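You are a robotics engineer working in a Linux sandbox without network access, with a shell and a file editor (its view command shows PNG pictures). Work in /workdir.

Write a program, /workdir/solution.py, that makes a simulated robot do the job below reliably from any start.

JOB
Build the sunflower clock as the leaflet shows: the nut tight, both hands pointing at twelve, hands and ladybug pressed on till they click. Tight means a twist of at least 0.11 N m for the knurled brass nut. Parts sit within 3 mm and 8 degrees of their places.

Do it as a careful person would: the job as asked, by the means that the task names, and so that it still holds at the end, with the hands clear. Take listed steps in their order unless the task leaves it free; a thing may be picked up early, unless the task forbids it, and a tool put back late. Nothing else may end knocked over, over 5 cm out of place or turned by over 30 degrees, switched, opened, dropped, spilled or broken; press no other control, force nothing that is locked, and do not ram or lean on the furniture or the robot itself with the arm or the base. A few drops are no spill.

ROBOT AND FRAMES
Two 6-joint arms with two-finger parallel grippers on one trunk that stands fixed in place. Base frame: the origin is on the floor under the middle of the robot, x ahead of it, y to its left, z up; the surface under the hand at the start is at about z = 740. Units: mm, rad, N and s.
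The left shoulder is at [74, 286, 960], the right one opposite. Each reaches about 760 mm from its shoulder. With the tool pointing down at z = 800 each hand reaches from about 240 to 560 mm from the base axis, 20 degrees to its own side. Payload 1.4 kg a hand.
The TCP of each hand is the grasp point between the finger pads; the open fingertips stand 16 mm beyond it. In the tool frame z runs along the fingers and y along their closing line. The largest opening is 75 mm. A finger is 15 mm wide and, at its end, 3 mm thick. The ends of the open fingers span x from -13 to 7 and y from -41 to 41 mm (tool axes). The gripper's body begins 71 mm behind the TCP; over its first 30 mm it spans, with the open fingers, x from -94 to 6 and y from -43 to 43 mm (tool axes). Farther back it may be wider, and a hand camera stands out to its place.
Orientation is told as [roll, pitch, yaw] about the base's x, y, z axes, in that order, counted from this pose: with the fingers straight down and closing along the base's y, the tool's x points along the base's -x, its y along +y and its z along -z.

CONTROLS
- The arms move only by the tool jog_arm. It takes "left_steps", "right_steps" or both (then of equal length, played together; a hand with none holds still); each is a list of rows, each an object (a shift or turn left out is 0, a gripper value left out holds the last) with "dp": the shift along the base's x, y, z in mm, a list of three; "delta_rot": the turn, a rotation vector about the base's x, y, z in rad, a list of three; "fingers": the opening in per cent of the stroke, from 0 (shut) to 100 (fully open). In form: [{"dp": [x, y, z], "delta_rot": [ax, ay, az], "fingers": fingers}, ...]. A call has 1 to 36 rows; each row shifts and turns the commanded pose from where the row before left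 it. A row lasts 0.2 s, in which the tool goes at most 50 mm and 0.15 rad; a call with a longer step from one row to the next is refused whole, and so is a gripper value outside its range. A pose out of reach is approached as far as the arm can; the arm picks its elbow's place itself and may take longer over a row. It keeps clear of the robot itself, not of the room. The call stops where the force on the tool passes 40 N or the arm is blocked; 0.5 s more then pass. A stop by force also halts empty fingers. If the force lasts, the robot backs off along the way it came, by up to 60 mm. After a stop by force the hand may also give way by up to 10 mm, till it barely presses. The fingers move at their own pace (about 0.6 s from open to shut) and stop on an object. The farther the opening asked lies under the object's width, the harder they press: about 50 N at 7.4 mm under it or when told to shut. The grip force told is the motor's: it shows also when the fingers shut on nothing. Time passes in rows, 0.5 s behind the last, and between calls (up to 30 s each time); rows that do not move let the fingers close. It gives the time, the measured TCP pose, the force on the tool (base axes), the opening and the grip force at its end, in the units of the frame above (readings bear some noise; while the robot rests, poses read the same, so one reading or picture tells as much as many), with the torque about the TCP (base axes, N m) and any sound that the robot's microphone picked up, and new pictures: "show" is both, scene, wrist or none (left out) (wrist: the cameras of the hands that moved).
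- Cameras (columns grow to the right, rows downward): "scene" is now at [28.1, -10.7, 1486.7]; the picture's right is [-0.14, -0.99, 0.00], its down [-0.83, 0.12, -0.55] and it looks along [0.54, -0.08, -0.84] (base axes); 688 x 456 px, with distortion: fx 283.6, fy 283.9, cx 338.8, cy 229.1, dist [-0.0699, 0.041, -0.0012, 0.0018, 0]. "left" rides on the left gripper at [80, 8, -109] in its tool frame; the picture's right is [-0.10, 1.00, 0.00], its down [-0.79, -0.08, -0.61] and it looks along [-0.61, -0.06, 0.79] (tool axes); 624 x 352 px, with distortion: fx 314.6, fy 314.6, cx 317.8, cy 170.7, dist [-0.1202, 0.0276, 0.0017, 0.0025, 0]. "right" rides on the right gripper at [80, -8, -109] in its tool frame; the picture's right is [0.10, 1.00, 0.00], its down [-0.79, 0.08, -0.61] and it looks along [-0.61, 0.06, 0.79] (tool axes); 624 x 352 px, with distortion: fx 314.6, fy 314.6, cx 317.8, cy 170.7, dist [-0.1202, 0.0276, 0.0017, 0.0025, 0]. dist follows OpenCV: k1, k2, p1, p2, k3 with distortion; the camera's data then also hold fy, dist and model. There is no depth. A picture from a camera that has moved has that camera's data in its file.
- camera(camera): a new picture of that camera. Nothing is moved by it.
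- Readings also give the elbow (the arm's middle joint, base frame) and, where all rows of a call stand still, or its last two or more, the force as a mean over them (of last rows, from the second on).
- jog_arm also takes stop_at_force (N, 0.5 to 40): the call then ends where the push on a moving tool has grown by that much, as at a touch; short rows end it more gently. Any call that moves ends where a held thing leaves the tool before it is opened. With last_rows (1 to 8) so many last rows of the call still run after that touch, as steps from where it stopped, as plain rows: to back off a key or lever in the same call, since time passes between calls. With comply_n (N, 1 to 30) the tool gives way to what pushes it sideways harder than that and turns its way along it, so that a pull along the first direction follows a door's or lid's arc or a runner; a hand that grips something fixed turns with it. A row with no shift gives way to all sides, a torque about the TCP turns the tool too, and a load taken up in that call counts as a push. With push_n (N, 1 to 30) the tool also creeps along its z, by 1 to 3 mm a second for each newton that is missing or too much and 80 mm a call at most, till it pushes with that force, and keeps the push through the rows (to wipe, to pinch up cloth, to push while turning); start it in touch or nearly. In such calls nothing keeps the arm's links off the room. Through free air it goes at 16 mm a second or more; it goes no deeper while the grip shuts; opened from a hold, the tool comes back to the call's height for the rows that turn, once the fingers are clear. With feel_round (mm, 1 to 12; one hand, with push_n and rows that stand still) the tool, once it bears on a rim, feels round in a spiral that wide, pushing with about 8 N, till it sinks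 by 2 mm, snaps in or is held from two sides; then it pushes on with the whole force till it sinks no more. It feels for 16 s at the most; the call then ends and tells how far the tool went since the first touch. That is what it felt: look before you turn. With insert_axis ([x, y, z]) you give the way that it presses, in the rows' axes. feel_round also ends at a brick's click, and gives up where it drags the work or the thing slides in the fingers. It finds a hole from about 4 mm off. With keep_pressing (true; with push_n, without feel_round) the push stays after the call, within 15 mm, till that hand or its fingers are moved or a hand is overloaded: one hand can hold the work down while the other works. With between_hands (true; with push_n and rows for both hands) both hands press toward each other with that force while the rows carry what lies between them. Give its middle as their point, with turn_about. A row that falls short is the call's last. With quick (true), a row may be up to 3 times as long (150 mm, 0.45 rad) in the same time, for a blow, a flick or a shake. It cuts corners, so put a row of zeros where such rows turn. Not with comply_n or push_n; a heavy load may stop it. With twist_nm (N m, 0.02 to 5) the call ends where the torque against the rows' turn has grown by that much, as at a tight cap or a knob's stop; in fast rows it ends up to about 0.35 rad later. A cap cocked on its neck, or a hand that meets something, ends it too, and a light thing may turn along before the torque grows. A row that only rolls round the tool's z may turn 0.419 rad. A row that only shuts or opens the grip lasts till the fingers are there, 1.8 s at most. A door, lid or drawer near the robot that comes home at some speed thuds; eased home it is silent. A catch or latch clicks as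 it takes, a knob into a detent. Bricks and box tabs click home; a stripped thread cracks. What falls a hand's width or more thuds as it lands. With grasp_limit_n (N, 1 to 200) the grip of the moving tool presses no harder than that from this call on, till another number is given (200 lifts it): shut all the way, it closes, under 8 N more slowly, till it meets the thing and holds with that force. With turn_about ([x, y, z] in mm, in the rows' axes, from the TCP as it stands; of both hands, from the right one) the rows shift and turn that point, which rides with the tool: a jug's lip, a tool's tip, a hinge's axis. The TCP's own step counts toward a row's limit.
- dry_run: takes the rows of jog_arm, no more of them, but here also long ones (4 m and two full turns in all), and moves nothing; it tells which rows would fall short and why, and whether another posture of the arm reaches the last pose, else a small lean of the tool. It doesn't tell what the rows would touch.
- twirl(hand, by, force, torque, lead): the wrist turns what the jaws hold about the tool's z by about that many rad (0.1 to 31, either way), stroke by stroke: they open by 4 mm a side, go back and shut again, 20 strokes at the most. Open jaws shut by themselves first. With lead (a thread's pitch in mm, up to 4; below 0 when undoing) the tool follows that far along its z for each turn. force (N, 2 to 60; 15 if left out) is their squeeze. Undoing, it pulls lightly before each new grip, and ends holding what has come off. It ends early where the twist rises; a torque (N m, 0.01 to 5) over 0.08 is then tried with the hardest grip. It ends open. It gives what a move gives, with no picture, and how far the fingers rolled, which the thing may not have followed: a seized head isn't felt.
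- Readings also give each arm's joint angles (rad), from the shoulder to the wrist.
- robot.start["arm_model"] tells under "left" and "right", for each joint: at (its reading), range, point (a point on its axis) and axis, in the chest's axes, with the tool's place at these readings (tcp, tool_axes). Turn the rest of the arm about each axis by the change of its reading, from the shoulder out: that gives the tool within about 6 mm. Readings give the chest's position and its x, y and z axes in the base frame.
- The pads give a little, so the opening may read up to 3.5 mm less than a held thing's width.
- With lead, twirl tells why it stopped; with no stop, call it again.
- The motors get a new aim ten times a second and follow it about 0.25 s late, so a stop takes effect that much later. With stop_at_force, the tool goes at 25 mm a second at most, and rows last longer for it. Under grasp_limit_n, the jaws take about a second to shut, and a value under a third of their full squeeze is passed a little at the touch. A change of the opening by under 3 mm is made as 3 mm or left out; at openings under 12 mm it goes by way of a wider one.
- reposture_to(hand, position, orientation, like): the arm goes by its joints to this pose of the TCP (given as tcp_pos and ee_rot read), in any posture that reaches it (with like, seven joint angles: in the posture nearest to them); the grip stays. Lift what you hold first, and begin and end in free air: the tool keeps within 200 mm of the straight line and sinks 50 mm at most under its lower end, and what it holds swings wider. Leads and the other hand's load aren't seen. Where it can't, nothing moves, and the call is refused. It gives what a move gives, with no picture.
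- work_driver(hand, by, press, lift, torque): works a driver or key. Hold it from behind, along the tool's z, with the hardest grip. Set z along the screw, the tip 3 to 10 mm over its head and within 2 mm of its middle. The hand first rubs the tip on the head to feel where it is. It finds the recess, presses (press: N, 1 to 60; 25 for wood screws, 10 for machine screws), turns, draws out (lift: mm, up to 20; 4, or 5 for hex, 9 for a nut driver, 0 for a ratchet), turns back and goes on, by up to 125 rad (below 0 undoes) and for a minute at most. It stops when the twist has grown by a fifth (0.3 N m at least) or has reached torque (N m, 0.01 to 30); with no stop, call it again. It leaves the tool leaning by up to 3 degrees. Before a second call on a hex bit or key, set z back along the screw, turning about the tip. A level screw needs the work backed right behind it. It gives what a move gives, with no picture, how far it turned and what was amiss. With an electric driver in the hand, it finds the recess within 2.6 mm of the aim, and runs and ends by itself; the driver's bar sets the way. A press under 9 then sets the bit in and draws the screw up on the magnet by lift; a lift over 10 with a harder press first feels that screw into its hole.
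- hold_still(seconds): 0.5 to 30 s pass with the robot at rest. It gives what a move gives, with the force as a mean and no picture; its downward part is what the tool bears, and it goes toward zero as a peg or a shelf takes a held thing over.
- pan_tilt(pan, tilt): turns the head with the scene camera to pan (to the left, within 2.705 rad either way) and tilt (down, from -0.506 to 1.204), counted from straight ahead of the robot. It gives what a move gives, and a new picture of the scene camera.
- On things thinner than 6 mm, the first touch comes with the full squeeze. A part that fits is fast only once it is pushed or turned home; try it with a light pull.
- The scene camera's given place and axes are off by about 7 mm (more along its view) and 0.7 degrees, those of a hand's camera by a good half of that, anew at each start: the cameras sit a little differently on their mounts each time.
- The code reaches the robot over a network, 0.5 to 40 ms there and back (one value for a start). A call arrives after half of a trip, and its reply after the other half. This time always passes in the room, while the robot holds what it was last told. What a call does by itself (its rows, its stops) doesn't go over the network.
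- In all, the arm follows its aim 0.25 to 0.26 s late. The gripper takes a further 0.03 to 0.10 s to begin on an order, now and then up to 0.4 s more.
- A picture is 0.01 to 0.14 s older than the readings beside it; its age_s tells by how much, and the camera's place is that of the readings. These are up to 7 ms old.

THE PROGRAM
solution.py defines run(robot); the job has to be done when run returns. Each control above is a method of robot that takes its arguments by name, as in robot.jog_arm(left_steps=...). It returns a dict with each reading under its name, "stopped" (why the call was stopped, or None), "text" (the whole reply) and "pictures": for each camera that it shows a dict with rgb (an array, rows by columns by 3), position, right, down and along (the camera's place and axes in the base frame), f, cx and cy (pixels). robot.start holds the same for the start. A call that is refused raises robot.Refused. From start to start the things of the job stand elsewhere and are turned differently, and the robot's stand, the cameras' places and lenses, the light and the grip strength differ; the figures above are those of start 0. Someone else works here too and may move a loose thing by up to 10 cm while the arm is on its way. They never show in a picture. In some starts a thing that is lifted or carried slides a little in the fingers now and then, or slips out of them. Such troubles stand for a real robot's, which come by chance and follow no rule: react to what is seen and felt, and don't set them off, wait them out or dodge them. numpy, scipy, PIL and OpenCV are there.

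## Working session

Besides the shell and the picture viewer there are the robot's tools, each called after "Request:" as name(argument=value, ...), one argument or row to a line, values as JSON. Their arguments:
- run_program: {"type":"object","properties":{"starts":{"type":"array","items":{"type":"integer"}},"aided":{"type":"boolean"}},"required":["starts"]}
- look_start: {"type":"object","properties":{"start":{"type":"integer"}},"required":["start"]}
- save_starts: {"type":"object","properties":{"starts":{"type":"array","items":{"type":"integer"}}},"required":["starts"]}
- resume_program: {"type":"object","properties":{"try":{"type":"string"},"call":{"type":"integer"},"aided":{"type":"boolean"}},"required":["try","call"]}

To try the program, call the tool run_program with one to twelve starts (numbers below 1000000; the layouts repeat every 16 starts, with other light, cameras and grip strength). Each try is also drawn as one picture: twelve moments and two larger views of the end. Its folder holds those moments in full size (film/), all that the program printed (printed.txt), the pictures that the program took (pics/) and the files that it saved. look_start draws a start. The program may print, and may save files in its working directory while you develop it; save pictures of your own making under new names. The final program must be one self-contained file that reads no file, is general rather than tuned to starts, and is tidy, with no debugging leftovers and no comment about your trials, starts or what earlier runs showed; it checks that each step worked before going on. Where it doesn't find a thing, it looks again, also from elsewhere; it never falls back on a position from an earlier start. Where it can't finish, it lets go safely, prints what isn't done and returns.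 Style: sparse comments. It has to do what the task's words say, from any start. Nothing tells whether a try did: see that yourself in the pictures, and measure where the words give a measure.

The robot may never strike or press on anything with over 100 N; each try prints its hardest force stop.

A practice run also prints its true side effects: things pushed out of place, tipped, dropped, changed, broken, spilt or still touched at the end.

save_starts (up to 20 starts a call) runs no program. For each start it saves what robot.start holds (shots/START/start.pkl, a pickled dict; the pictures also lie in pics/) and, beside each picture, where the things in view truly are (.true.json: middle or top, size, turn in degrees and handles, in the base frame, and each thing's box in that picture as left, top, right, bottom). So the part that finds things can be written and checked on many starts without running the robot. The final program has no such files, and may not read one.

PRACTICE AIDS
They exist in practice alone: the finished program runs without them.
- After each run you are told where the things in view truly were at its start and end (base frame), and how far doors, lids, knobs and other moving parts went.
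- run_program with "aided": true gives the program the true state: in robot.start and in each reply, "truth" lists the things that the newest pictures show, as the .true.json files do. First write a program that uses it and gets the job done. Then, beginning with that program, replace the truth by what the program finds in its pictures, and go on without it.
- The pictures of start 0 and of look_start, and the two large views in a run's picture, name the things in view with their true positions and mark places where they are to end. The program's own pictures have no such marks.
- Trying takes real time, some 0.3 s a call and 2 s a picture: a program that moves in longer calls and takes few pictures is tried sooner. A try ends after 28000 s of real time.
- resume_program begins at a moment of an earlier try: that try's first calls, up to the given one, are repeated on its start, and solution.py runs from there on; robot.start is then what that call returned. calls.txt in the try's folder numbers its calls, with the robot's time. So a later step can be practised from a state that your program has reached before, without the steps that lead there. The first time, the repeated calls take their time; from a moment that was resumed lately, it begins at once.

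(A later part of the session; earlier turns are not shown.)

```bash
cd /workdir && cat src/40_kin.py src/45_arm.py src/50_bench.py
```

```text
# ---------------------------------------------------------------- the arms

JOINTS = [0, 1, 3, 4, 5, 6]
STIFFNESS = np.array([80.0, 80.0, 80.0, 10.0, 10.0, 10.0])


def about(axis, a):
    c, s = math.cos(a), math.sin(a)
    return np.array([[[1, 0, 0], [0, c, -s], [0, s, c]], [[c, 0, s], [0, 1, 0], [-s, 0, c]],
                     [[c, -s, 0], [s, c, 0], [0, 0, 1]]][axis])


class Chain:
    """Kinematics in closed form: a turret, three parallel pitch joints, a yaw joint and a roll joint."""

    def __init__(self, model, chest):
        # The left arm counts its turret, yaw and roll the other way round.
        sign, middle = np.array([1, 0, 0, 0, 1, 1]) * (model["axis"][0][2] - 1) + 1, np.eye(6)[4] * math.pi / 2
        q, *stops = (np.c_[model["at"], model["range"]][JOINTS].T - middle) * sign + middle
        self.low, self.high = np.sort(stops, axis=0)
        P, roll = np.array(model["point"])[JOINTS] + chest, unit(np.array(model["axis"][-1]))
        self.base = P[0] * [1, 1, 0]
        wrist = P[5] + roll * (roll @ (P[4] - P[5]))
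        plane = (np.vstack([P[1:4], wrist]) - self.base) @ about(2, q[0])
        spots = plane[:, 2] + 1j * plane[:, 0]
        self.shoulder = spots[0]
        self.links = np.diff(spots) * np.exp(-1j * np.cumsum(q[1:4]))
        self.tool = np.eye(4)
        axes = Rotation.from_matrix(np.array(model["tool_axes"]).T).as_matrix()
        self.tool = inv(self.fk(q)) @ pose(np.array(model["tcp"]) + chest, axes)
        self.flange = inv(self.tool)

    def fk(self, q):
        w = self.shoulder + self.links @ np.exp(1j * np.cumsum(q[1:4]))
        turret = about(2, q[0])
        R = turret @ about(1, q[1] + q[2] + q[3]) @ about(0, q[4] - math.pi / 2) @ about(2, q[5])
        return pose(self.base + turret @ [w.imag, 0, w.real], R) @ self.tool

    def ik(self, T):
        """The joints for T; beyond reach, those of the stretched arm."""
        W = T @ self.flange
        x, y, z = W[:3, 3] - self.base
        turret = math.atan2(y, x)
        R = about(2, -turret) @ W[:3, :3]
        pitch = math.atan2(R[0, 2], R[2, 2]) % (2 * math.pi)
        upper, fore, hand = self.links
        d = z + 1j * math.hypot(x, y) - self.shoulder - hand * cmath.exp(1j * pitch)
        cosine = (abs(d) ** 2 - abs(upper) ** 2 - abs(fore) ** 2) / (2 * abs(upper) * abs(fore))
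        elbow = math.acos(min(1.0, max(-1.0, cosine))) - cmath.phase(fore / upper)
        lift = cmath.phase(d / (upper + fore * cmath.exp(1j * elbow)))
        yaw = math.pi / 2 - math.asin(min(1.0, max(-1.0, R[1, 2])))
        return np.array([turret, lift, elbow, pitch - lift - elbow, yaw, math.atan2(R[1, 0], R[1, 1])])

    def flex(self, q, force):
        """How far the motors' aim must lead for the tool to push with this force."""
        p = self.fk(q)[:3, 3]
        return np.array([(self.fk(q + d)[:3, 3] - p) @ force for d in np.eye(6) * 1e-3]) / STIFFNESS

    def slack(self, q):
        """How far q is from the joints' stops and from the stretched arm."""
        return min((q - self.low).min(), (self.high - q).min(), (q[2] - 0.45) / 3)


LEVER = np.array([420.0, 420.0, 300.0, 240.0, 170.0, 60.0])
WRIST = np.array([0, 0, 0, 1, 1, 1])


class Trouble(Exception):
    """A step went wrong and has to be begun anew."""


def tool_pose(reply, side):
    return pose(reply[side + "_tcp_pos"], Rotation.from_euler("xyz", reply[side + "_ee_rot"]).as_matrix() @ DOWN)


def stance(p, yaw, pitch=0.0):
    return pose(p, about(2, yaw) @ about(1, pitch) @ DOWN)


class Arm:
    """Poses are true ones; q is what the motors read. Their aim leads that by centre, give or take the friction."""

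    def __init__(self, robot, side):
        self.robot, self.side = robot, side
        self.chain = Chain(robot.start["arm_model"][side], np.array(robot.start["chest position"]))
        self.aim, self.doubt = tool_pose(robot.start, side), 0.5
        self.offset, self.centre = np.zeros(6), np.zeros(6)
        self.friction = np.array([4.5, 14.0, 5.0, 3.0, 4.0, 3.5]) * 1e-3
        self.play, self.lag, self.pushing, self.heard = 0.003, 0.0, 0.0, ""
        self.parked, self.calibrated, self.wall = False, False, 500.0
        self.q = self.chain.ik(tool_pose(robot.start, side))
        self.take(robot.start)
        self.mount = self.find_mount(robot.start["pictures"][side])

    def find_mount(self, pic):
        view = View(pic)
        given = inv(view.T) @ tool_pose(self.reply, self.side)
        hand = [(gripper(self.side, round(self.width, 1)), HERE)]
        found = fit(view, hand, given, [6, 4, 6, 0.005, 0.005, 0.005], reaches=(30, 25, 15, 10, 8, 5, 3, 2))
        return inv(found.T if found.good(0.4, 60) else given)

    def take(self, reply):
        q = self.chain.ik(tool_pose(reply, self.side))
        self.lag = float(np.clip(self.lag + (q[0] - self.q[0]) / self.play, -1, 1))
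        self.reply, self.q, self.width = reply, q, reply[self.side + "_width"]
        self.heard += str(reply.get("heard", ""))

    @property
    def joints(self):
        return self.q + self.offset - np.eye(6)[0] * self.play * self.lag

    @property
    def T(self):
        return self.chain.fk(self.joints)

    def bearing(self, p):
        return math.atan2(p[1] - self.chain.base[1], p[0] - self.chain.base[0])

    def points(self, opening):
        return gripper_points(self.side, float(min(75, math.ceil(opening))))

    def slack(self, T, opening=40):
        """How freely the arm takes the pose T; below zero it can't, or meets the wall or the plate that it stands on."""
        q = self.chain.ik(T) - self.offset
        slack = self.chain.slack(q)
        if slack > 0 and T[0, 3] < 345:
            P = np.vstack([apply(U, self.points(opening)) for U in (T, self.chain.fk(q))])
            if ((P[:, 0] < 168) & (P[:, 2] < 854) & (np.abs(P[:, 1]) < 490)).any():
                return -1.0
        if slack > 0 and T[1, 3] > self.wall - 330:
            wrist = apply(T, [[-45, 0, -140], [-45, 0, -250]])
            if max(apply(T, self.points(opening))[:, 1].max() + 25, wrist[:, 1].max() + 75) > self.wall:
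                return -1.0
        return slack

    def view(self):
        view = View(self.reply["pictures"][self.side], self.T @ self.mount)
        view.hand = [(gripper(self.side, round(self.width, 1)), inv(self.mount))]
        return view

    def jog(self, rows, show=False, **options):
        self.parked = False
        try:
            self.take(self.robot.jog_arm(**{self.side + "_steps": rows}, show="wrist" if show else "none", **options))
        except self.robot.Refused as refusal:
            raise Trouble("a move was refused: %s" % refusal) from None
        why = self.reply["stopped"] or next((key for key in self.reply if "out of reach" in key), None)
        if why:
            self.aim, self.doubt, self.pushing = self.chain.fk(self.q + self.centre), 1.0, 0.0
        return why

    def grip(self, opening, show=False):
        self.jog([{"fingers": min(100.0, opening / 0.75)}] + [{}] * show, show)

    def follow(self, path, opening=None, show=False, free=True, push=0.0, **options):
        """Runs through true joint angles, a row each, leading every joint by its friction and the push down.

        Gives why it was stopped; in free air a stop is trouble."""
        q0, steps = self.q, np.diff(np.vstack([self.joints, path]), axis=0)
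        rows, way, lag, pushes = [], np.zeros(6), self.lag, np.broadcast_to(push, len(path))
        total, aim = np.abs(steps.sum(0)) * LEVER, self.aim
        for k, goal in enumerate(path):
            ahead = steps[k:k + 3].sum(0)
            way = np.where((np.abs(ahead) * LEVER > 0.3) | ((way == 0) & (total > 0.15)), np.sign(ahead), way)
            lag = way[0] or lag
            wanted = goal - self.offset + np.eye(6)[0] * self.play * lag
            lead = self.centre + way * self.friction + (self.chain.flex(goal, -UP * pushes[k]) if pushes[k] else 0)
            T = self.chain.fk(np.clip(wanted + lead, self.chain.low, self.chain.high))
            n = math.ceil(max(norm(T[:3, 3] - aim[:3, 3]) / 49, norm(rotvec(T[:3, :3] @ aim[:3, :3].T)) / 0.148, 1))
            for left in range(n, 0, -1):
                dp = ((T[:3, 3] - aim[:3, 3]) / left).round(1)
                turn = (rotvec(T[:3, :3] @ aim[:3, :3].T) / left).round(4)
                aim = pose(aim[:3, 3] + dp, rot(turn) @ aim[:3, :3])
                rows.append({"dp": dp.tolist(), "delta_rot": turn.tolist()})
        if opening is not None:
            rows[0]["fingers"] = min(100.0, opening / 0.75)
        rows += [{}] * show
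        for k in range(0, len(rows), 36):
            why = self.jog(rows[k:k + 36], show and k + 36 >= len(rows), **options)
            if why and free:
                raise Trouble("the %s arm was stopped: %s" % (self.side, why))
            if why:
                return why
        self.aim, self.pushing = aim, pushes[-1]
        if free:
            lead = self.chain.ik(aim) - self.q - self.centre
            moved = (self.q - q0) * way > 0.003
            error = lead - np.where(moved, way * self.friction, np.clip(lead, -self.friction, self.friction))
            self.centre += error * self.doubt
            if self.doubt < 1:
                self.friction = np.clip(self.friction + 0.1 * np.clip(error * way, -0.01, 0.01), 0.001, 0.06)
            self.doubt = 1.0 if self.doubt == 1 and not moved[:4].all() else 0.5
        return None

    def straight(self, A, B, step=25.0):
        shift, turn = B[:3, 3] - A[:3, 3], rotvec(B[:3, :3] @ A[:3, :3].T)
        n = math.ceil(max(norm(shift) / step, norm(turn) / 0.1))
        return [self.chain.ik(pose(A[:3, 3] + shift * s, rot(turn * s) @ A[:3, :3])) for s in np.arange(1, n + 1) / max(n, 1)]

    def arc(self, A, B):
        """From A to B by way of the joints, without sinking under the straight line or swinging out to the wall."""
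        a, b = self.chain.ik(A), self.chain.ik(B)
        n = math.ceil(max(np.abs(b - a).max() / 0.135, abs(b[0] - a[0] - b[5] + a[5]) / 0.135,
                          (np.abs(b - a) * LEVER)[[0, 2]].max() / 42, norm(B[:3, 3] - A[:3, 3]) / 42, 1))
        path = []
        for s in np.arange(1, n + 1) / n:
            q = a + (b - a) * s
            P = self.chain.fk(q)
            P[2, 3] = A[2, 3] + (B[2, 3] - A[2, 3]) * s
            P[1, 3] = min(P[1, 3], max(A[1, 3], B[1, 3], self.wall - 200))
            level = self.chain.ik(P)
            path.append(level if self.chain.slack(level - self.offset) > 0 else q)
        return path

    def glide(self, path, **options):
        """Follows a path and eases into its end."""
        path = [self.joints] + path
        return self.follow(path[1:-1] + [0.3 * path[max(-2, -len(path))] + 0.7 * path[-1], path[-1]], **options)

    def line(self, T, step=25.0, **options):
        return self.glide(self.straight(self.T, T, step), **options)

    def trimmed(self, H, goal):
        """Joints that bring what is held at H to the goal's place and heading, with the turret and elbow at rest."""
        def miss(q):
            E = inv(goal) @ self.chain.fk(q) @ H
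            return np.r_[E[:3, 3], heading(E)]

        q, moves = self.joints, np.eye(6)[[1, 3, 4, 5]]
        for _ in range(3):
            J = np.array([miss(q + 1e-4 * d) - miss(q) for d in moves]).T / 1e-4
            q = q - np.linalg.solve(J, miss(q)) @ moves
        return q

    def aim_at(self, H, goal, within):
        """Sets the wrist so that the shoulder alone will lower what is held at H to the goal; gives that last turn."""
        for _ in range(5):
            error = self.trimmed(H, goal) - self.joints
            reach = np.abs(error * WRIST * LEVER)
            if reach.max() < within:
                break
            self.follow([self.joints + error * (reach > within / 2)])
        return max(0.0, (self.trimmed(H, goal) - self.joints)[1])

    def bear(self, T, force, rows=4, **options):
        """Stays at the pose T, in touch, and changes the push down."""
        pushes = np.r_[np.linspace(self.pushing, force, rows + 1)[1:], force]
        return self.follow([self.chain.ik(T)] * len(pushes), free=False, push=pushes, **options)


# ---------------------------------------------------------------- what lies where

BENCH = (190, 800, -740, 700)
TURNS = {"movement": ANY[::3], "orange petal": ENDS, "yellow petal": ENDS, "leaf": ENDS, "rack": ENDS}


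class Thing:
    def __init__(self, kind, T, racked=False):
        self.kind, self.T, self.racked, self.pulls = kind, T, racked, 0

    @property
    def shape(self):
        return SHAPES[self.kind]

    @property
    def middle(self):
        return apply(self.T, self.shape.middle)

    @property
    def perched(self):
        """Whether it lies on or against something; the dial's stand counts as table."""
        return self.T[2, 3] > TABLE + 5 + DIAL_STAND * (self.kind == "dial") or lean(self.T) > 0.1

    def floors(self):
        return (TABLE + DIAL_STAND, TABLE) if self.kind == "dial" else (TABLE,)


def stand_off(T, distance=75.0):
    return T @ pose((-0.15 * distance, 0, -distance))


class Bench:
    """The table as far as it is known, and the moves that serve to know it."""

    def __init__(self, robot):
        self.robot = robot
        self.arms = [Arm(robot, "right"), Arm(robot, "left")]
        self.clock = self.rack = self.held = self.H = self.lost = None
        self.working, self.threaded = self.arms[0], False
        self.built = [(SHAPES["back"], HERE)]
        self.open = {kind: list(seats) for kind, seats in SEATS.items()}
        self.loose, self.fixtures, self.ground = [], {}, None
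        self.skew = np.zeros(3)

    def obstacles(self, without=None):
        things = [(s, self.clock @ T) for s, T in self.built] if self.clock is not None else []
        things += [(SHAPES["rack"], self.rack)] if self.rack is not None else []
        return things + list(self.fixtures.items()) + [(t.shape, t.T) for t in self.loose if t is not without]

    def travel(self, arm, T, opening=None, show=False):
        """To the pose T, as low as clears everything."""
        for other in self.arms:
            if other is not arm:
                self.park(other)
        self.working = arm
        self.cross(arm, T, opening, show)

    def cross(self, arm, T, opening=None, show=False):
        points = arm.points(max(arm.width, opening or 0))
        if self.held and arm is self.working:
            points = np.vstack([points, apply(self.H, self.held.shape.points[::3])])
        A, things = arm.T, self.obstacles(self.held)

        def clear(q):
            U = arm.chain.fk(q)
            P = apply(U, points)
            return P[:, 2].min() > TABLE + 18 and arm.slack(U, arm.width) > -1 and gap(P, things) > 11

        for z in np.r_[np.arange(min(A[2, 3], T[2, 3]), 900, 10), 900]:
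            a, b = raised(A, max(0, z - A[2, 3])), raised(T, max(0, z - T[2, 3]))
            over = [arm.chain.ik(a)] + arm.arc(a, b)
            if all(clear(p + (q - p) * s) for p, q in zip(over, over[1:]) for s in (0, 0.33, 0.67)):
                break
        rise = arm.straight(A, a, 30)
        if rise and opening is not None:
            arm.follow(rise)
            rise = []
        arm.glide(rise + over[1:] + arm.straight(b, T, 30), opening=opening, show=show)

    def park(self, arm):
        if not arm.parked:
            turn = -1.25 if arm.side == "right" else math.asin(min(0.85, (arm.wall - 150 - arm.chain.base[1]) / 240))
            self.cross(arm, stance(arm.chain.base + [240 * math.cos(turn), 240 * math.sin(turn), 960], min(turn, 0.3)))
            arm.parked = True

    def on_rack(self):
        return [(SHAPES["rack"], HERE)] + [(t.shape, ON_RACK[t.kind]) for t in self.loose if t.racked]

    def set_rack(self, T):
        self.rack = T
        for thing in self.loose:
            if thing.racked:
                thing.T = T @ ON_RACK[thing.kind]

    def is_built(self, kind, T):
        middle = apply(inv(self.clock) @ T, SHAPES[kind].middle)
        return any(s is SHAPES[kind] and norm((apply(U, s.middle) - middle)[:2]) < 25 for s, U in self.built)

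    def missing(self, kind):
        at_hand = [t.kind for t in self.loose + [self.held] if t] + ["nut"] * self.threaded
        return max(0, len(self.open[kind]) - at_hand.count(kind))

    def is_new(self, thing):
        others = [t for t in self.loose if t.kind == thing.kind or not (t.perched or thing.perched)]
        return not self.is_built(thing.kind, thing.T) and all(norm(t.middle - thing.middle) > 20 for t in others)

    def survey(self):
        """Finds the clock and the loose parts from above, with the arms out of the way."""
        for arm in self.arms:
            self.park(arm)
        if self.ground is None:
            self.loose = [Thing(kind, HERE, True) for kind in ON_RACK]
            edge = find_left_edge(View(self.robot.pan_tilt(pan=0.45, tilt=1.05)["pictures"]["scene"]))
            log("edge", edge)  #D
            if edge is not None:
                left = self.arms[1]
                left.wall, left.parked = edge + 55, False
                self.park(left)
        self.loose = [t for t in self.loose if t.kind in ON_RACK or t.perched]
        clock = rack = None
        for pan, tilt in ((0, 1.05), (-0.45, 1.05), (0.45, 1.05), (0, 0.85)):
            view = View(self.robot.pan_tilt(pan=pan, tilt=tilt)["pictures"]["scene"])
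            view.T[:3, 3] += self.skew
            for T in spot(view, self.built, TABLE, BENCH, least=0.45):
                if self.clock is not None and norm((self.clock - T)[:2, 3]) < 15:
                    view.T[:2, 3] += (self.clock - T)[:2, 3]
                    T = self.clock if abs(heading(inv(T) @ self.clock)) < 0.1 else levelled(T, TABLE)
                self.clock = clock = T if clock is None else clock
            if clock is None:
                continue
            for T in spot(view, self.on_rack(), TABLE, BENCH, least=0.6) if rack is None else ():
                rack = T
                self.set_rack(T)
            if LEAFLET not in self.fixtures and (foot := find_leaflet(view)) is not None:
                self.fixtures[LEAFLET] = foot
            for kind in filter(self.missing, SEATS):
                z = TABLE + DIAL_STAND * (kind == "dial")
                for T in spot(view, [(SHAPES[kind], HERE)], z, BENCH, len(self.open[kind]) + 2, least=0.6):
                    if self.missing(kind) and self.is_new(Thing(kind, T)):
                        self.loose.append(Thing(kind, T))
            if self.rack is not None and not any(map(self.missing, SEATS)):
                break
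        if clock is None or self.rack is None:
            raise Trouble("the %s is not to be seen" % ("clock's back" if clock is None else "rack"))
        if self.ground is None:
            self.ground = np.vstack([apply(T, s.corners)[:, :2] for s, T in self.obstacles() if s is not LEAFLET])
            self.arms[1].wall = max(self.arms[1].wall, self.ground[:, 1].max() + 125)
            self.fixtures.update({STAND: levelled(t.T, TABLE) for t in self.loose if t.kind == "dial"})
        log("survey", [(k, self.missing(k)) for k in SEATS if self.missing(k)], [(t.kind[:3], t.T[:2, 3].round()) for t in self.loose])  #D

    def eyeing(self, arm, target, yaw, pitch, distance):
        """The tool's pose that has target in the clear part of its picture."""
        T = stance((0, 0, 0), arm.bearing(target) + yaw, pitch)
        T[:3, 3] = target - T[:3, :3] @ (np.array([-0.49, 0, 0.87]) * distance + arm.mount[:3, 3])
        return T

    def calibrate(self, arm):
        """Learns how far each joint is off its reading, from several views of the clock."""
        first = not any(a.calibrated for a in self.arms)
        start, seen = self.clock, []
        sigma = np.r_[[0.03] * 6, (10, 10, 0.1) if first else (2, 2, 0.01)]

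        def misfit(x):
            clock = inv(levelled(start, TABLE) @ flat(x[6], x[7], 0, x[8]))
            each = [untwist(clock @ arm.chain.fk(q + x[:6]) @ T) / [1.5, 1.5, 0.8, 0.004, 0.004, 0.004] for q, T in seen]
            return np.r_[np.concatenate(each), x / sigma]

        for yaw, pitch in ((-0.9, -0.2), (0, -0.55), (0, 0.1), (0.9, -0.2)):
            poses = (self.eyeing(arm, levelled(self.clock, TABLE)[:3, 3], yaw * -SIDE[arm.side] * k, pitch - more, d)
                     for k, more, d in ((1, 0, 255), (0.8, 0.2, 280), (0.7, 0.4, 310), (0.6, 0.55, 350), (0.5, 0.7, 380)))
            T = next((T for T in poses if arm.slack(T, 75) > 0.02 and T[2, 3] > 835), None)
            if T is None:
                continue
            self.travel(arm, T, show=True)
            view = arm.view()
            found = self.clock_in(view, [20, 20, 20, 0.1, 0.1, 0.1], (30, 20, 14, 10, 8, 5, 3, 2, 2))
            if found is not None:
                seen.append((arm.joints - arm.offset, arm.mount @ inv(view.T) @ found))
                x = least_squares(misfit, np.zeros(9), x_scale=sigma).x
                log(" cal", untwist(inv(self.clock) @ found) * DEG, x * 1e3)  #D
                arm.offset, self.clock = x[:6], levelled(start, TABLE) @ flat(x[6], x[7], 0, x[8])
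        if len(seen) < 2:
            raise Trouble("the %s hand's camera doesn't find the clock" % arm.side)
        arm.calibrated = True
        shift = (self.clock - start)[:3, 3] * [1, 1, 0]
        if first and norm(shift) < 30:
            self.skew = shift
            for T in [t.T for t in self.loose] + list(self.fixtures.values()) + [self.rack]:
                T[:3, 3] += shift

    def clock_in(self, view, sigma, reaches, others=()):
        found = refine(view, self.built, self.clock, sigma, others, reaches)
        if not found.good(0.5, 40):
            for T in spot(view, self.built, TABLE, around(self.clock, 130), least=0.4):
                again = refine(view, self.built, T, np.maximum(sigma, [8, 8, 3, 0, 0, 0.1]), others, (20, 14, 8, 5, 3, 2, 2))
                found = max(found, again, key=lambda f: f.share)
        log("   clock %.2f %d" % (found.share, found.count), untwist(inv(self.clock) @ found.T) * DEG)  #D
        return found.T if found.good(0.36, 30) else None

    def pin_down(self, view, thing, T, turns=(0,), reaches=(10, 7, 5, 3, 2, 2), sigma=None, pivot=HERE, shape=None):
        """The best fit of a thing near the pose T; sigma is the doubt about a pivot on the thing."""
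        mid, others = pose(thing.shape.middle), [(s, U) for s, U in self.obstacles(thing) if norm((U - T)[:2, 3]) < 220]
        if sigma is None:
            firm = thing.kind in SNAPS or thing.kind == "nut"
            sigma = [4, 4, 3, 0.1, 0.1, 0.15] if lean(T) > 0.06 else [6, 6, 0.3 if firm else 2, 0.01, 0.01, 0.2]
        parts = [(shape or thing.shape, inv(pivot))]
        fits = [refine(view, parts, T @ mid @ flat(0, 0, 0, a) @ inv(mid) @ pivot, sigma, others, reaches) for a in turns]
        found = max(fits, key=lambda f: f.share + 0.03 * (f is fits[0]))
        found.T = found.T @ inv(pivot)
        if thing.kind == "dial":
            found.T, lead = dial_heading(view, found.T)
            found.share *= lead > 0.04
            log("   dial lead %.2f" % lead)  #D
        log("   %s %s %d" % (thing.kind, " ".join("%.2f" % f.share for f in fits), found.count), untwist(inv(T) @ found.T) * DEG)  #D
        return found

    def rescan_rack(self, view):
        mid = pose(SHAPES["rack"].middle)
        for T in spot(view, self.on_rack(), TABLE, around(self.rack, 130), least=0.4):
            fits = [refine(view, self.on_rack(), T @ mid @ flat(0, 0, 0, a) @ inv(mid), [6, 6, 2, 0.01, 0.01, 0.2],
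                           reaches=(14, 10, 7, 5, 3, 2, 2)) for a in ENDS]
            found = max(fits, key=lambda f: f.share)
            log("   rack %.2f %.2f z %.1f" % (fits[0].share, fits[1].share, found.T[2, 3]), untwist(inv(self.rack) @ found.T) * DEG)  #D
            if found.good(0.4, 60):
                self.set_rack(found.T)

    def rescan(self, view, target):
        """Brings the target and the things near it up to date."""
        if target.racked:
            self.rescan_rack(view)
        box, guesses = around(pose(target.middle), 115), [target.T]
        for kind in SEATS:
            mine = [t for t in self.loose if t.kind == kind and not t.perched and norm(t.middle - target.middle) < 200]
            for z in mine[0].floors() if mine and (kind != "dial" or target in mine) else ():
                poses = [T for T in spot(view, [(SHAPES[kind], HERE)], z, box, len(mine) + 1) if not self.is_built(kind, T)]
                cost = np.array([[norm(apply(T, t.shape.middle) - t.middle) for T in poses] for t in mine])
                for i, j in zip(*linear_sum_assignment(np.sqrt(cost))):
                    if mine[i] is target and cost[i, j] < 150:
                        guesses.append(poses[j])
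                    elif cost[i, j] < 25:
                        found = self.pin_down(view, mine[i], poses[j], TURNS.get(kind, (0,)))
                        mine[i].T = found.T if found.good(0.45, 12) else mine[i].T
        turns, seen = TURNS.get(target.kind, (0,)), Fit(None, 0.0, 0)
        for T in guesses + [None]:
            if seen.share < 0.8 and (T is not None or seen.count):
                found = self.pin_down(view, target, seen.T if T is None else T, turns)
                seen = found if found.good(seen.share + 0.02, 12) else seen
        if not seen.good(0.45, 12):
            self.lose(target, "the %s isn't where it was")
        target.T = seen.T

    def lose(self, thing, why):
        self.loose = [t for t in self.loose if t is not thing]
        self.lost = thing.middle
        raise Trouble(why % thing.kind)
```

```bash
cd /workdir && cat src/60_plan.py src/80_job.py
```

```text
# ---------------------------------------------------------------- choosing a way

PITCHES = (0.0, -0.2, -0.35, -0.5, -0.63, -0.75, -0.85, 0.25)
DETOUR = 0.6


@functools.lru_cache(maxsize=None)
def hold(kind, pitch, yaw):
    """The tool's pose in the frame of the part that it takes."""
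    x, z, _ = HOLDS[kind][yaw]
    R = stance((0, 0, 0), yaw, pitch)[:3, :3]
    anchor = 4 if pitch < 0 else -2 if pitch > 0 else 0
    return pose(np.array([x, 0, z + 3 * abs(math.sin(pitch))]) - R @ [anchor, 0, TIP], R)


def foremost(scores, n=4):
    """The best few ways of each arm."""
    ranked = sorted(scores, key=scores.get, reverse=True)
    return [way for side in SIDE for way in [w for w in ranked if w[0].side == side][:n]]


def beyond(P, points):
    """How far points of the plane lie outside the hull of others."""
    walls = ConvexHull(points[:, :2]).equations
    return (P[..., :2] @ walls[:, :2].T + walls[:, 2]).max(-1)


def apart(P, things):
    return np.min([np.full(P.shape[:-1], 99.0)] + [beyond(P, apply(T, b)) for s, T in things for b in s.blocks], axis=0)


def between(A, B, n):
    """Level poses from A to B, A left out."""
    turn = wrap(heading(B) - heading(A))
    return [flat(*(A + (B - A) * s)[:3, 3], heading(A) + turn * s) for s in np.arange(1, n + 1) / n]


def fingertip(arm, p, lean_, spin):
    """The pose of the shut tool that leans outward and has its tip at p."""
    return stance(p, arm.bearing(p), -lean_) @ flat(0, 0, -TIP, spin)


class Planner(Bench):
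    """A way is (arm, pitch, yaw): the tool's lean about its closing line, and its heading on the part."""

    def rate(self, kind, T, way, things, lift=50):
        """How well a way serves for the part at the pose T; None if it doesn't."""
        arm, pitch, yaw = way
        U, width = T @ hold(kind, pitch, yaw), HOLDS[kind][yaw][2]
        slack = arm.slack(U, width + 16)
        if slack > 0.012:
            slack = min(slack, arm.slack(raised(U, lift)), arm.slack(stand_off(U), width + 16))
        if slack <= 0.012:
            return None
        points = arm.points(width + 8)
        if apply(U, points[-18:])[:, 2].min() < TABLE + 6:
            return None
        room = min(gap(apply(V, points), things) for V in (U, stand_off(U, 20)))
        if room < 0.5:
            return None
        awkward = 0.1 * abs(math.sin(yaw)) * (kind in SNAPS) + 0.1 * (width > 60)
        return 2.5 * min(slack - 0.08, 0) + 0.04 * min(room - 5, 0) - 0.5 * pitch ** 2 - 0.1 * abs(pitch) - awkward

    def ways(self, kind):
        return list(itertools.product(self.arms, PITCHES, HOLDS[kind]))

    def takes(self, thing, T, ways=None):
        things = [(s, U) for s, U in self.obstacles(thing) if norm((U - T)[:2, 3]) < s.radius + 200]
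        rated = ((way, self.rate(thing.kind, T, way, things)) for way in ways or self.ways(thing.kind))
        return {way: score for way, score in rated if score is not None}

    def puts(self, kind, seat, clock, things):
        if kind == "nut":
            spans = {(arm, pitch): np.ptp(self.stroke(arm, pitch, clock)) for arm in self.arms for pitch in PITCHES}
            return {way: 0.15 * min(spans[way[:2]] - 2.5, 0) - 2 * way[1] ** 2 for way in self.ways(kind) if spans[way[:2]] > 0.5}
        lift = LEDGES[kind][0] - seat[2, 3] + 25
        rated = ((way, self.rate(kind, clock @ seat, way, things, lift)) for way in self.ways(kind))
        return {way: score - 1.5 * way[1] ** 2 for way, score in rated if score is not None}

    def stroke(self, arm, pitch, clock):
        """The widest span of headings through which the arm can turn the nut."""
        seat, G = levelled(clock, TABLE) @ SEATS["nut"][0], hold("nut", pitch, 0)
        yaws = arm.bearing(seat[:3, 3]) + np.arange(-2.2, 2.21, 0.1)
        free = [all(arm.slack(flat(*seat[:3, 3], a) @ raised(G, h)) > 0.035 for h in (0, 35)) for a in yaws]
        spans = [[a for a, _ in group] for ok, group in itertools.groupby(zip(yaws, free), lambda pair: pair[1]) if ok]
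        widest = max(spans, key=len, default=[0])
        return widest[0], widest[-1]

    def places(self, thing):
        """Points of the table that have room for the thing's middle, the nearest to the clock first."""
        x, y = np.meshgrid(np.arange(250, 620, 20.0), np.arange(-560, 500, 20.0))
        P, size = np.c_[x.ravel(), y.ravel()], thing.shape.bound
        taken = self.obstacles(thing) + [(SHAPES[k], self.clock @ s) for k in self.open for s in self.open[k]]
        room = np.minimum(apart(P, taken), -beyond(P, self.ground))
        order = np.argsort(np.hypot(*(P - [380, self.clock[1, 3]]).T) - 4 * np.minimum(room, size + 30))
        return [P[k] for k in order if room[k] > size + 4]

    def relay(self, thing, takes, puts):
        """The score of a way and a pose on the table to bring the thing to, from where one of the puts can take it."""
        options = []
        for n, place in enumerate(self.places(thing)):
            if len({k for *_, k in options}) > 7:
                break
            for yaw in ANY:
                T = flat(*place, TABLE, yaw) @ pose(-thing.shape.middle * [1, 1, 0])
                there = self.takes(thing, T, foremost(takes))
                onward = self.takes(thing, T, foremost(puts)) if there else None
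                if onward:
                    way = max(there, key=lambda w: there[w] + takes[w])
                    score = 0.3 * there[way] + takes[way] + max(onward[w] + puts[w] for w in onward) - 0.002 * n
                    options.append((score - DETOUR, way, T, n))
        return max(options, key=lambda option: option[0], default=(-9, None, None, 0))[:3]

    def plan(self, kind):
        """The next move for this kind: the thing, a seat, a way to take it, and a pose on the table if it goes by one."""
        things, seats = [t for t in self.loose if t.kind == kind], self.open[kind]
        if not things:
            raise Trouble("no %s is to be seen" % kind)
        takes = [self.takes(t, t.T) for t in things]
        puts = [self.puts(kind, s, self.clock, self.obstacles()) for s in seats]
        direct = [[max(((a[w] + b[w], w) for w in a if w in b), key=lambda pair: pair[0], default=(-9, None))
                   for b in puts] for a in takes]
        relayed = np.add.outer(*([max(a.values(), default=-3) for a in rated] for rated in (takes, puts))) - DETOUR
        worth = np.maximum(relayed, [[score for score, _ in row] for row in direct])

        def urge(pair):
            i, j = pair
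            way = direct[i][j][1] if worth[i, j] > relayed[i, j] else max(takes[i], key=takes[i].get, default=None)
            return worth[i, j] + (way is not None and 0.6 * (not way[0].parked))

        i, j = max(zip(*linear_sum_assignment(-worth)), key=urge)
        score, way = direct[i][j]
        if takes[i] and puts[j] and score < relayed[i, j]:
            other, carry, T = self.relay(things[i], takes[i], puts[j])
            if other > score:
                return things[i], seats[j], carry, T
        return things[i], seats[j], way, None

    def pull(self, thing):
        """The best way to draw a thing nearer with a fingertip: score, arm, the tool's pose on it, and the shift."""
        others = [(s, U) for s, U in self.obstacles(thing) if s is not STAND and norm((U - thing.T)[:2, 3]) < s.radius + 330]
        outline_, options = apply(thing.T, thing.shape.points[::4]), []
        near, top = PRESS_AT[thing.kind]
        for arm in self.arms:
            out = unit((thing.middle - arm.chain.base) * [1, 1, 0])
            tip = np.r_[(thing.middle - near * out)[:2], thing.T[2, 3] + top]
            tools = [fingertip(arm, tip, a, spin) for a in (0.3, 0.45, 0.6, 0.75, 0.9, 1.0) for spin in SIDES]
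            tools = [U for U in tools if min(arm.slack(V, 0) for V in (U, raised(U, 25), stand_off(U))) > 0.025]
            for turn in (0, 0.3, -0.3, 0.6, -0.6, 0.9, -0.9):
                lane, fit_ = -about(2, turn) @ out, tools
                for length in (25, 45) if thing.T[2, 3] > TABLE + 12 else range(20, 161, 20):
                    fit_ = [U for U in fit_ if arm.slack(pose(lane * length) @ U, 0) > 0.02 and
                            all(gap(apply(pose(lane * d) @ U, arm.points(0)), others) > 5 for d in (length - 20, length))]
                    if not fit_ or apart(outline_ + lane * length, others).min() < 3:
                        break
                    takes = self.takes(thing, pose(lane * length) @ thing.T)
                    left = norm((thing.middle + lane * length - arm.chain.base)[:2])
                    score = max(takes.values(), default=-left / 400) - 0.001 * length - 0.05 * abs(turn)
                    options.append((score, arm, inv(thing.T) @ fit_[0], lane * length))
        return max(options, key=lambda option: option[0], default=(-9, None, None, None))

    def strain(self, clock):
        """How far beyond easy reach the open seats would lie."""
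        total = 0.0
        for kind, seats in self.open.items():
            arms = self.arms
            if kind in ON_RACK:
                arms = [min(arms, key=lambda arm: norm(self.rack[:3, 3] - arm.chain.base))]
            for seat in seats:
                p = apply(clock @ seat, SHAPES[kind].middle * (kind not in ON_RACK))
                reach = min(norm((p - arm.chain.base)[:2]) for arm in arms)
                total += (max(0, reach - (440 if kind in ON_RACK else 490), 3 * (265 - p[0])) / 50) ** 2
        return total

    def better_place(self):
        """A way to take the clock by its movement and a pose to slide it to, where its open seats are nearer; or None."""
        clock, seat = levelled(self.clock, TABLE), SEATS["movement"][0]
        mine = [(s, T) for s, T in self.built if s is not SHAPES["movement"]]
        others = self.obstacles()[len(self.built):]
        outline_ = np.vstack([apply(T, s.points[s.points[:, 2] < 0.1][::3]) for s, T in mine])
        goals = [flat(*(clock[:3, 3] + [x, y, 0]), heading(clock) + a)
                 for x in range(-140, 1, 20) for y in range(-120, 121, 20) for a in (0, 0.4, -0.4, 0.9, -0.9, 1.5, -1.5)]
        costs = [self.strain(T) + norm((T - clock)[:2, 3]) / 100 + abs(wrap(heading(T) - heading(clock))) for T in goals]
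        here = self.puts("movement", seat, clock, [(s, clock @ T) for s, T in mine] + others)
        most = 0.7 * self.strain(clock) - 0.5
        for k in [k for k in np.argsort(costs) if costs[k] < most][:250]:
            swept = np.array([apply(T, outline_) for T in between(clock, goals[k], 6)])
            if beyond(swept[-1], self.ground).max() < 3 and apart(swept, others).min() > min(10, apart(apply(clock, outline_), others).min()):
                for way in sorted(here, key=here.get, reverse=True):
                    if all(self.rate("movement", T @ seat, way, others) is not None for T in between(clock, goals[k], 4)):
                        return way, goals[k]
        return None


# ---------------------------------------------------------------- the job

class Job(Hands):
    def __init__(self, robot):
        super().__init__(robot)
        self.slides, self.way, self.placed = 0, None, None

    def nearest(self, p):
        return min(self.arms, key=lambda arm: norm((p - arm.chain.base)[:2]) + 100 * (arm is not self.working))

    def ready(self, arm):
        """Whether the arm was calibrated already; it is afterwards."""
        return arm.calibrated or bool(self.calibrate(arm))

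    def hard_to_reach(self, kind, seat):
        """Whether the clock should come nearer; once the dial is on, it can't be taken any more."""
        if kind == "dial":
            seats = [(k, s) for k in self.open for s in self.open[k]]
            return any(max(self.puts(k, s, self.clock, []).values(), default=-9) < -0.2 for k, s in seats)
        movable = not self.open["movement"] and self.open["dial"]
        return movable and max(self.puts(kind, seat, self.clock, self.obstacles()).values(), default=-9) < -0.5

    def tighten(self):
        puts = self.puts("nut", None, self.clock, [])
        if not puts:
            raise Trouble("the nut is out of reach")
        arm, pitch, _ = max(puts, key=lambda way: puts[way] + 0.2 * (way[0] is self.working))
        if self.ready(arm):
            low, high = self.stroke(arm, pitch, self.clock)
            if arm.parked or norm((arm.T - self.clock)[:2, 3]) > 25:
                self.travel(arm, flat(*apply(self.clock, (0, 0, 95)), (low + high) / 2) @ hold("nut", pitch, 0), 42, True)
                self.regard(arm, far=True)
            self.screw(arm, pitch)
            self.tick_off("nut", *self.open["nut"] * 2)

    def advance(self, kind):
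        """One move toward having a part of this kind in its seat."""
        if kind == "nut" and self.threaded:
            return self.tighten()
        thing, seat, way, T = self.plan(kind)
        log("PLAN", kind, thing.T[:2, 3], way and (way[0].side, way[1], round(way[2], 2)), "seat", seat[:2, 3], "via", None if T is None else T[:2, 3])  #D
        if self.slides < 3 and self.hard_to_reach(kind, seat) and (better := self.better_place()):
            log("SLIDE", untwist(inv(self.clock) @ better[1]) * DEG)  #D
            if self.ready(better[0][0]):
                self.slides += 1
                self.slide(*better)
            return
        ease = self.takes(thing, thing.T, [way])[way] if way else -5
        if ease < -0.35 and thing.pulls < 3:
            score, arm, G, shift = self.pull(thing)
            if score > ease + 0.1:
                log("DRAW", arm.side, shift, "%.2f %.2f" % (ease, score))  #D
                if self.ready(arm):
                    thing.pulls += 1
                    self.draw(thing, arm, G, shift)
                return
        if way is None:
            self.lose(thing, "the %s can't be brought to its seat")
        arm, self.placed = way[0], None
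        if self.ready(arm) and self.take(thing, way):
            if T is not None:
                self.put_down(arm, T)
            elif kind == "nut":
                low, high = self.stroke(arm, way[1], self.clock)
                yaw = np.clip(arm.bearing(self.clock[:3, 3]), low + 0.2, high - 0.2) - way[2]
                self.insert(arm, seat @ flat(0, 0, 0, yaw - heading(self.clock)), THREAD_START - seat[2, 3])
                self.threaded = True
                self.let_go(arm, 20)
            else:
                self.install(arm, seat)

    def withdraw(self):
        """Lifts the working hand out of whatever it is in."""
        arm = self.working
        if self.held and self.has_slipped(arm):
            self.lost, self.held = apply(arm.T @ self.H, self.held.shape.middle), None
        if not arm.parked:
            arm.bear(arm.T, 0, rows=1)
            if not self.held:
                arm.grip(arm.width + 10)
            arm.follow(arm.straight(arm.T, raised(arm.T, max(20, 840 - arm.T[2, 3]))), free=False)

    def lay_aside(self):
        """Puts the held part down on a free spot."""
        thing, arm = self.held, self.working
        poses = (flat(*place, TABLE, yaw) @ pose(-thing.shape.middle * [1, 1, 0]) for place in self.places(thing) for yaw in ANY)
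        if thing.kind == "dial" and STAND in self.fixtures:
            poses = itertools.chain(poses, (self.fixtures[STAND] @ flat(0, 0, DIAL_STAND, yaw) for yaw in ANY))
        for T in poses:
            U = T @ inv(self.H)
            if min(arm.slack(V, 75) for V in (U, raised(U, 40))) > 0.02 and gap(apply(U, arm.points(arm.width + 10)), self.obstacles()) > 1:
                return self.put_down(arm, T)
        raise Trouble("there is no room to put the %s down" % thing.kind)

    def rests(self, view, thing, T):
        """The poses along the line of sight through T at which the thing would lie on something."""
        P, things = apply(T, thing.shape.points[::2]), self.obstacles()
        ray = apply(T, thing.shape.middle) - view.T[:3, 3]
        shifts = [ray / ray[2] * (TABLE + h - P[:, 2].min()) for h in range(75)]
        free = [False] + [gap(P + shift, things) > -0.5 for shift in shifts]
        return [pose(shift) @ T for shift, below, here in zip(shifts, free, free[1:]) if here and not below]

    def pick_out(self, view, kind, site):
        """Looks in a picture for a stray part near the site, wherever it has come to rest."""
        thing, fits = Thing(kind, HERE), []
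        for rough in spot(view, [(thing.shape, HERE)], TABLE + 15, around(pose(site), 140), 6, bare=False, least=0.35):
            for T in self.rests(view, thing, rough):
                if self.is_new(Thing(kind, T)):
                    fits.append(self.pin_down(view, thing, T, TURNS.get(kind, (0,)), (14, 10, 7, 5, 3, 2, 2), [6, 6, 2, 0.2, 0.2, 0.3]))
        for found in sorted(fits, key=lambda f: -f.share)[:3]:
            for T in sorted(self.rests(view, thing, found.T), key=lambda T: norm((T - found.T)[:3, 3]))[:1]:
                if lean(T) < 0.12 and T[2, 3] < TABLE + 6:
                    T = levelled(T, TABLE)
                again = self.pin_down(view, thing, T)
                thing.T = again.T
                if again.good(0.5, 14) and self.is_new(thing):
                    return self.loose.append(thing)

    def check_seats(self, view, kind):
        """Takes note of a missing part that sits in a seat after all."""
        for seat in self.open[kind]:
            T = self.seated(view, kind, seat) if self.missing(kind) else None
            if T is None:
                continue
            if kind == "nut":
                self.threaded = True
            elif kind in SNAPS and self.placed != kind:
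                self.loose.append(Thing(kind, raised(self.clock @ T, 2)))
            else:
                self.tick_off(kind, seat, T)

    def hunt(self, kind):
        """Looks for a missing part with the hands' cameras: where it was last, on the clock, then all over."""
        sweep = [np.array([x, y, TABLE]) for y in (-130, 130, -380, 380, -600) for x in (350, 570)]
        for n, site in enumerate([self.lost] * 3 * (self.lost is not None) + [self.clock[:3, 3]] + sweep):
            site, arm = np.r_[site[:2], TABLE + 15], self.nearest(site)
            self.ready(arm)
            poses = (self.eyeing(arm, site, yaw, pitch, distance)
                     for pitch, distance in ((0.25, 230), (0, 240), (-0.3, 280), (-0.6, 340), (-0.85, 420))
                     for yaw in np.roll([0, 1.0, -1.0], n))
            for T in itertools.islice((T for T in poses if arm.slack(T, 75) > 0.02 and T[2, 3] > 835), 1):
                self.travel(arm, T, 75, show=True)
                view = arm.view()
                clock = self.clock_in(view, [6, 6, 3, 0.015, 0.015, 0.05], (16, 12, 8, 5, 3, 2, 2))
                if clock is not None:
                    self.clock = clock
                    self.check_seats(view, kind)
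                if self.missing(kind):
                    self.pick_out(view, kind, site)
                log("HUNT", kind, site, self.missing(kind))  #D
            if not self.missing(kind):
                return
        raise Trouble("the %s is not to be found" % kind)

    def recover(self, kind):
        self.withdraw()
        self.survey()
        if self.held:
            self.lay_aside()
        elif self.missing(kind) and (self.lost is not None or all(t.kind != kind for t in self.loose)):
            self.hunt(kind)
        self.lost = None

    def work(self):
        for kind in SEATS:
            moves, troubles, upset = 0, 0, False
            while self.open[kind]:
                snapshot(self)  #D
                moves += 1
                if moves > 16 + 6 * len(SEATS[kind]):
                    raise Trouble("the %s doesn't get done" % kind)
                try:
                    if not any(arm.calibrated for arm in self.arms):
                        self.survey()
                        self.calibrate(self.nearest(self.clock[:3, 3]))
                    elif upset:
                        self.recover(kind)
                    else:
                        self.advance(kind)
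                    upset = False
                except Trouble as trouble:
                    troubles, upset = troubles + 1, True
                    log("TROUBLE", trouble)  #D
                    if troubles > 6 + len(SEATS[kind]):
                        raise trouble

    def stand_down(self):
        """Leaves the hands empty and clear of the work."""
        with contextlib.suppress(Trouble):
            if any(self.open.values()):
                self.withdraw()
            if self.held:
                self.lay_aside()
        for arm in self.arms:
            with contextlib.suppress(Trouble):
                self.park(arm)


def run(robot):
    job = Job(robot)
    try:
        job.work()
    except Trouble as trouble:
        print("Not done: %s (%s)." % (", ".join(kind for kind in SEATS if job.open[kind]), trouble))
    job.stand_down()
```

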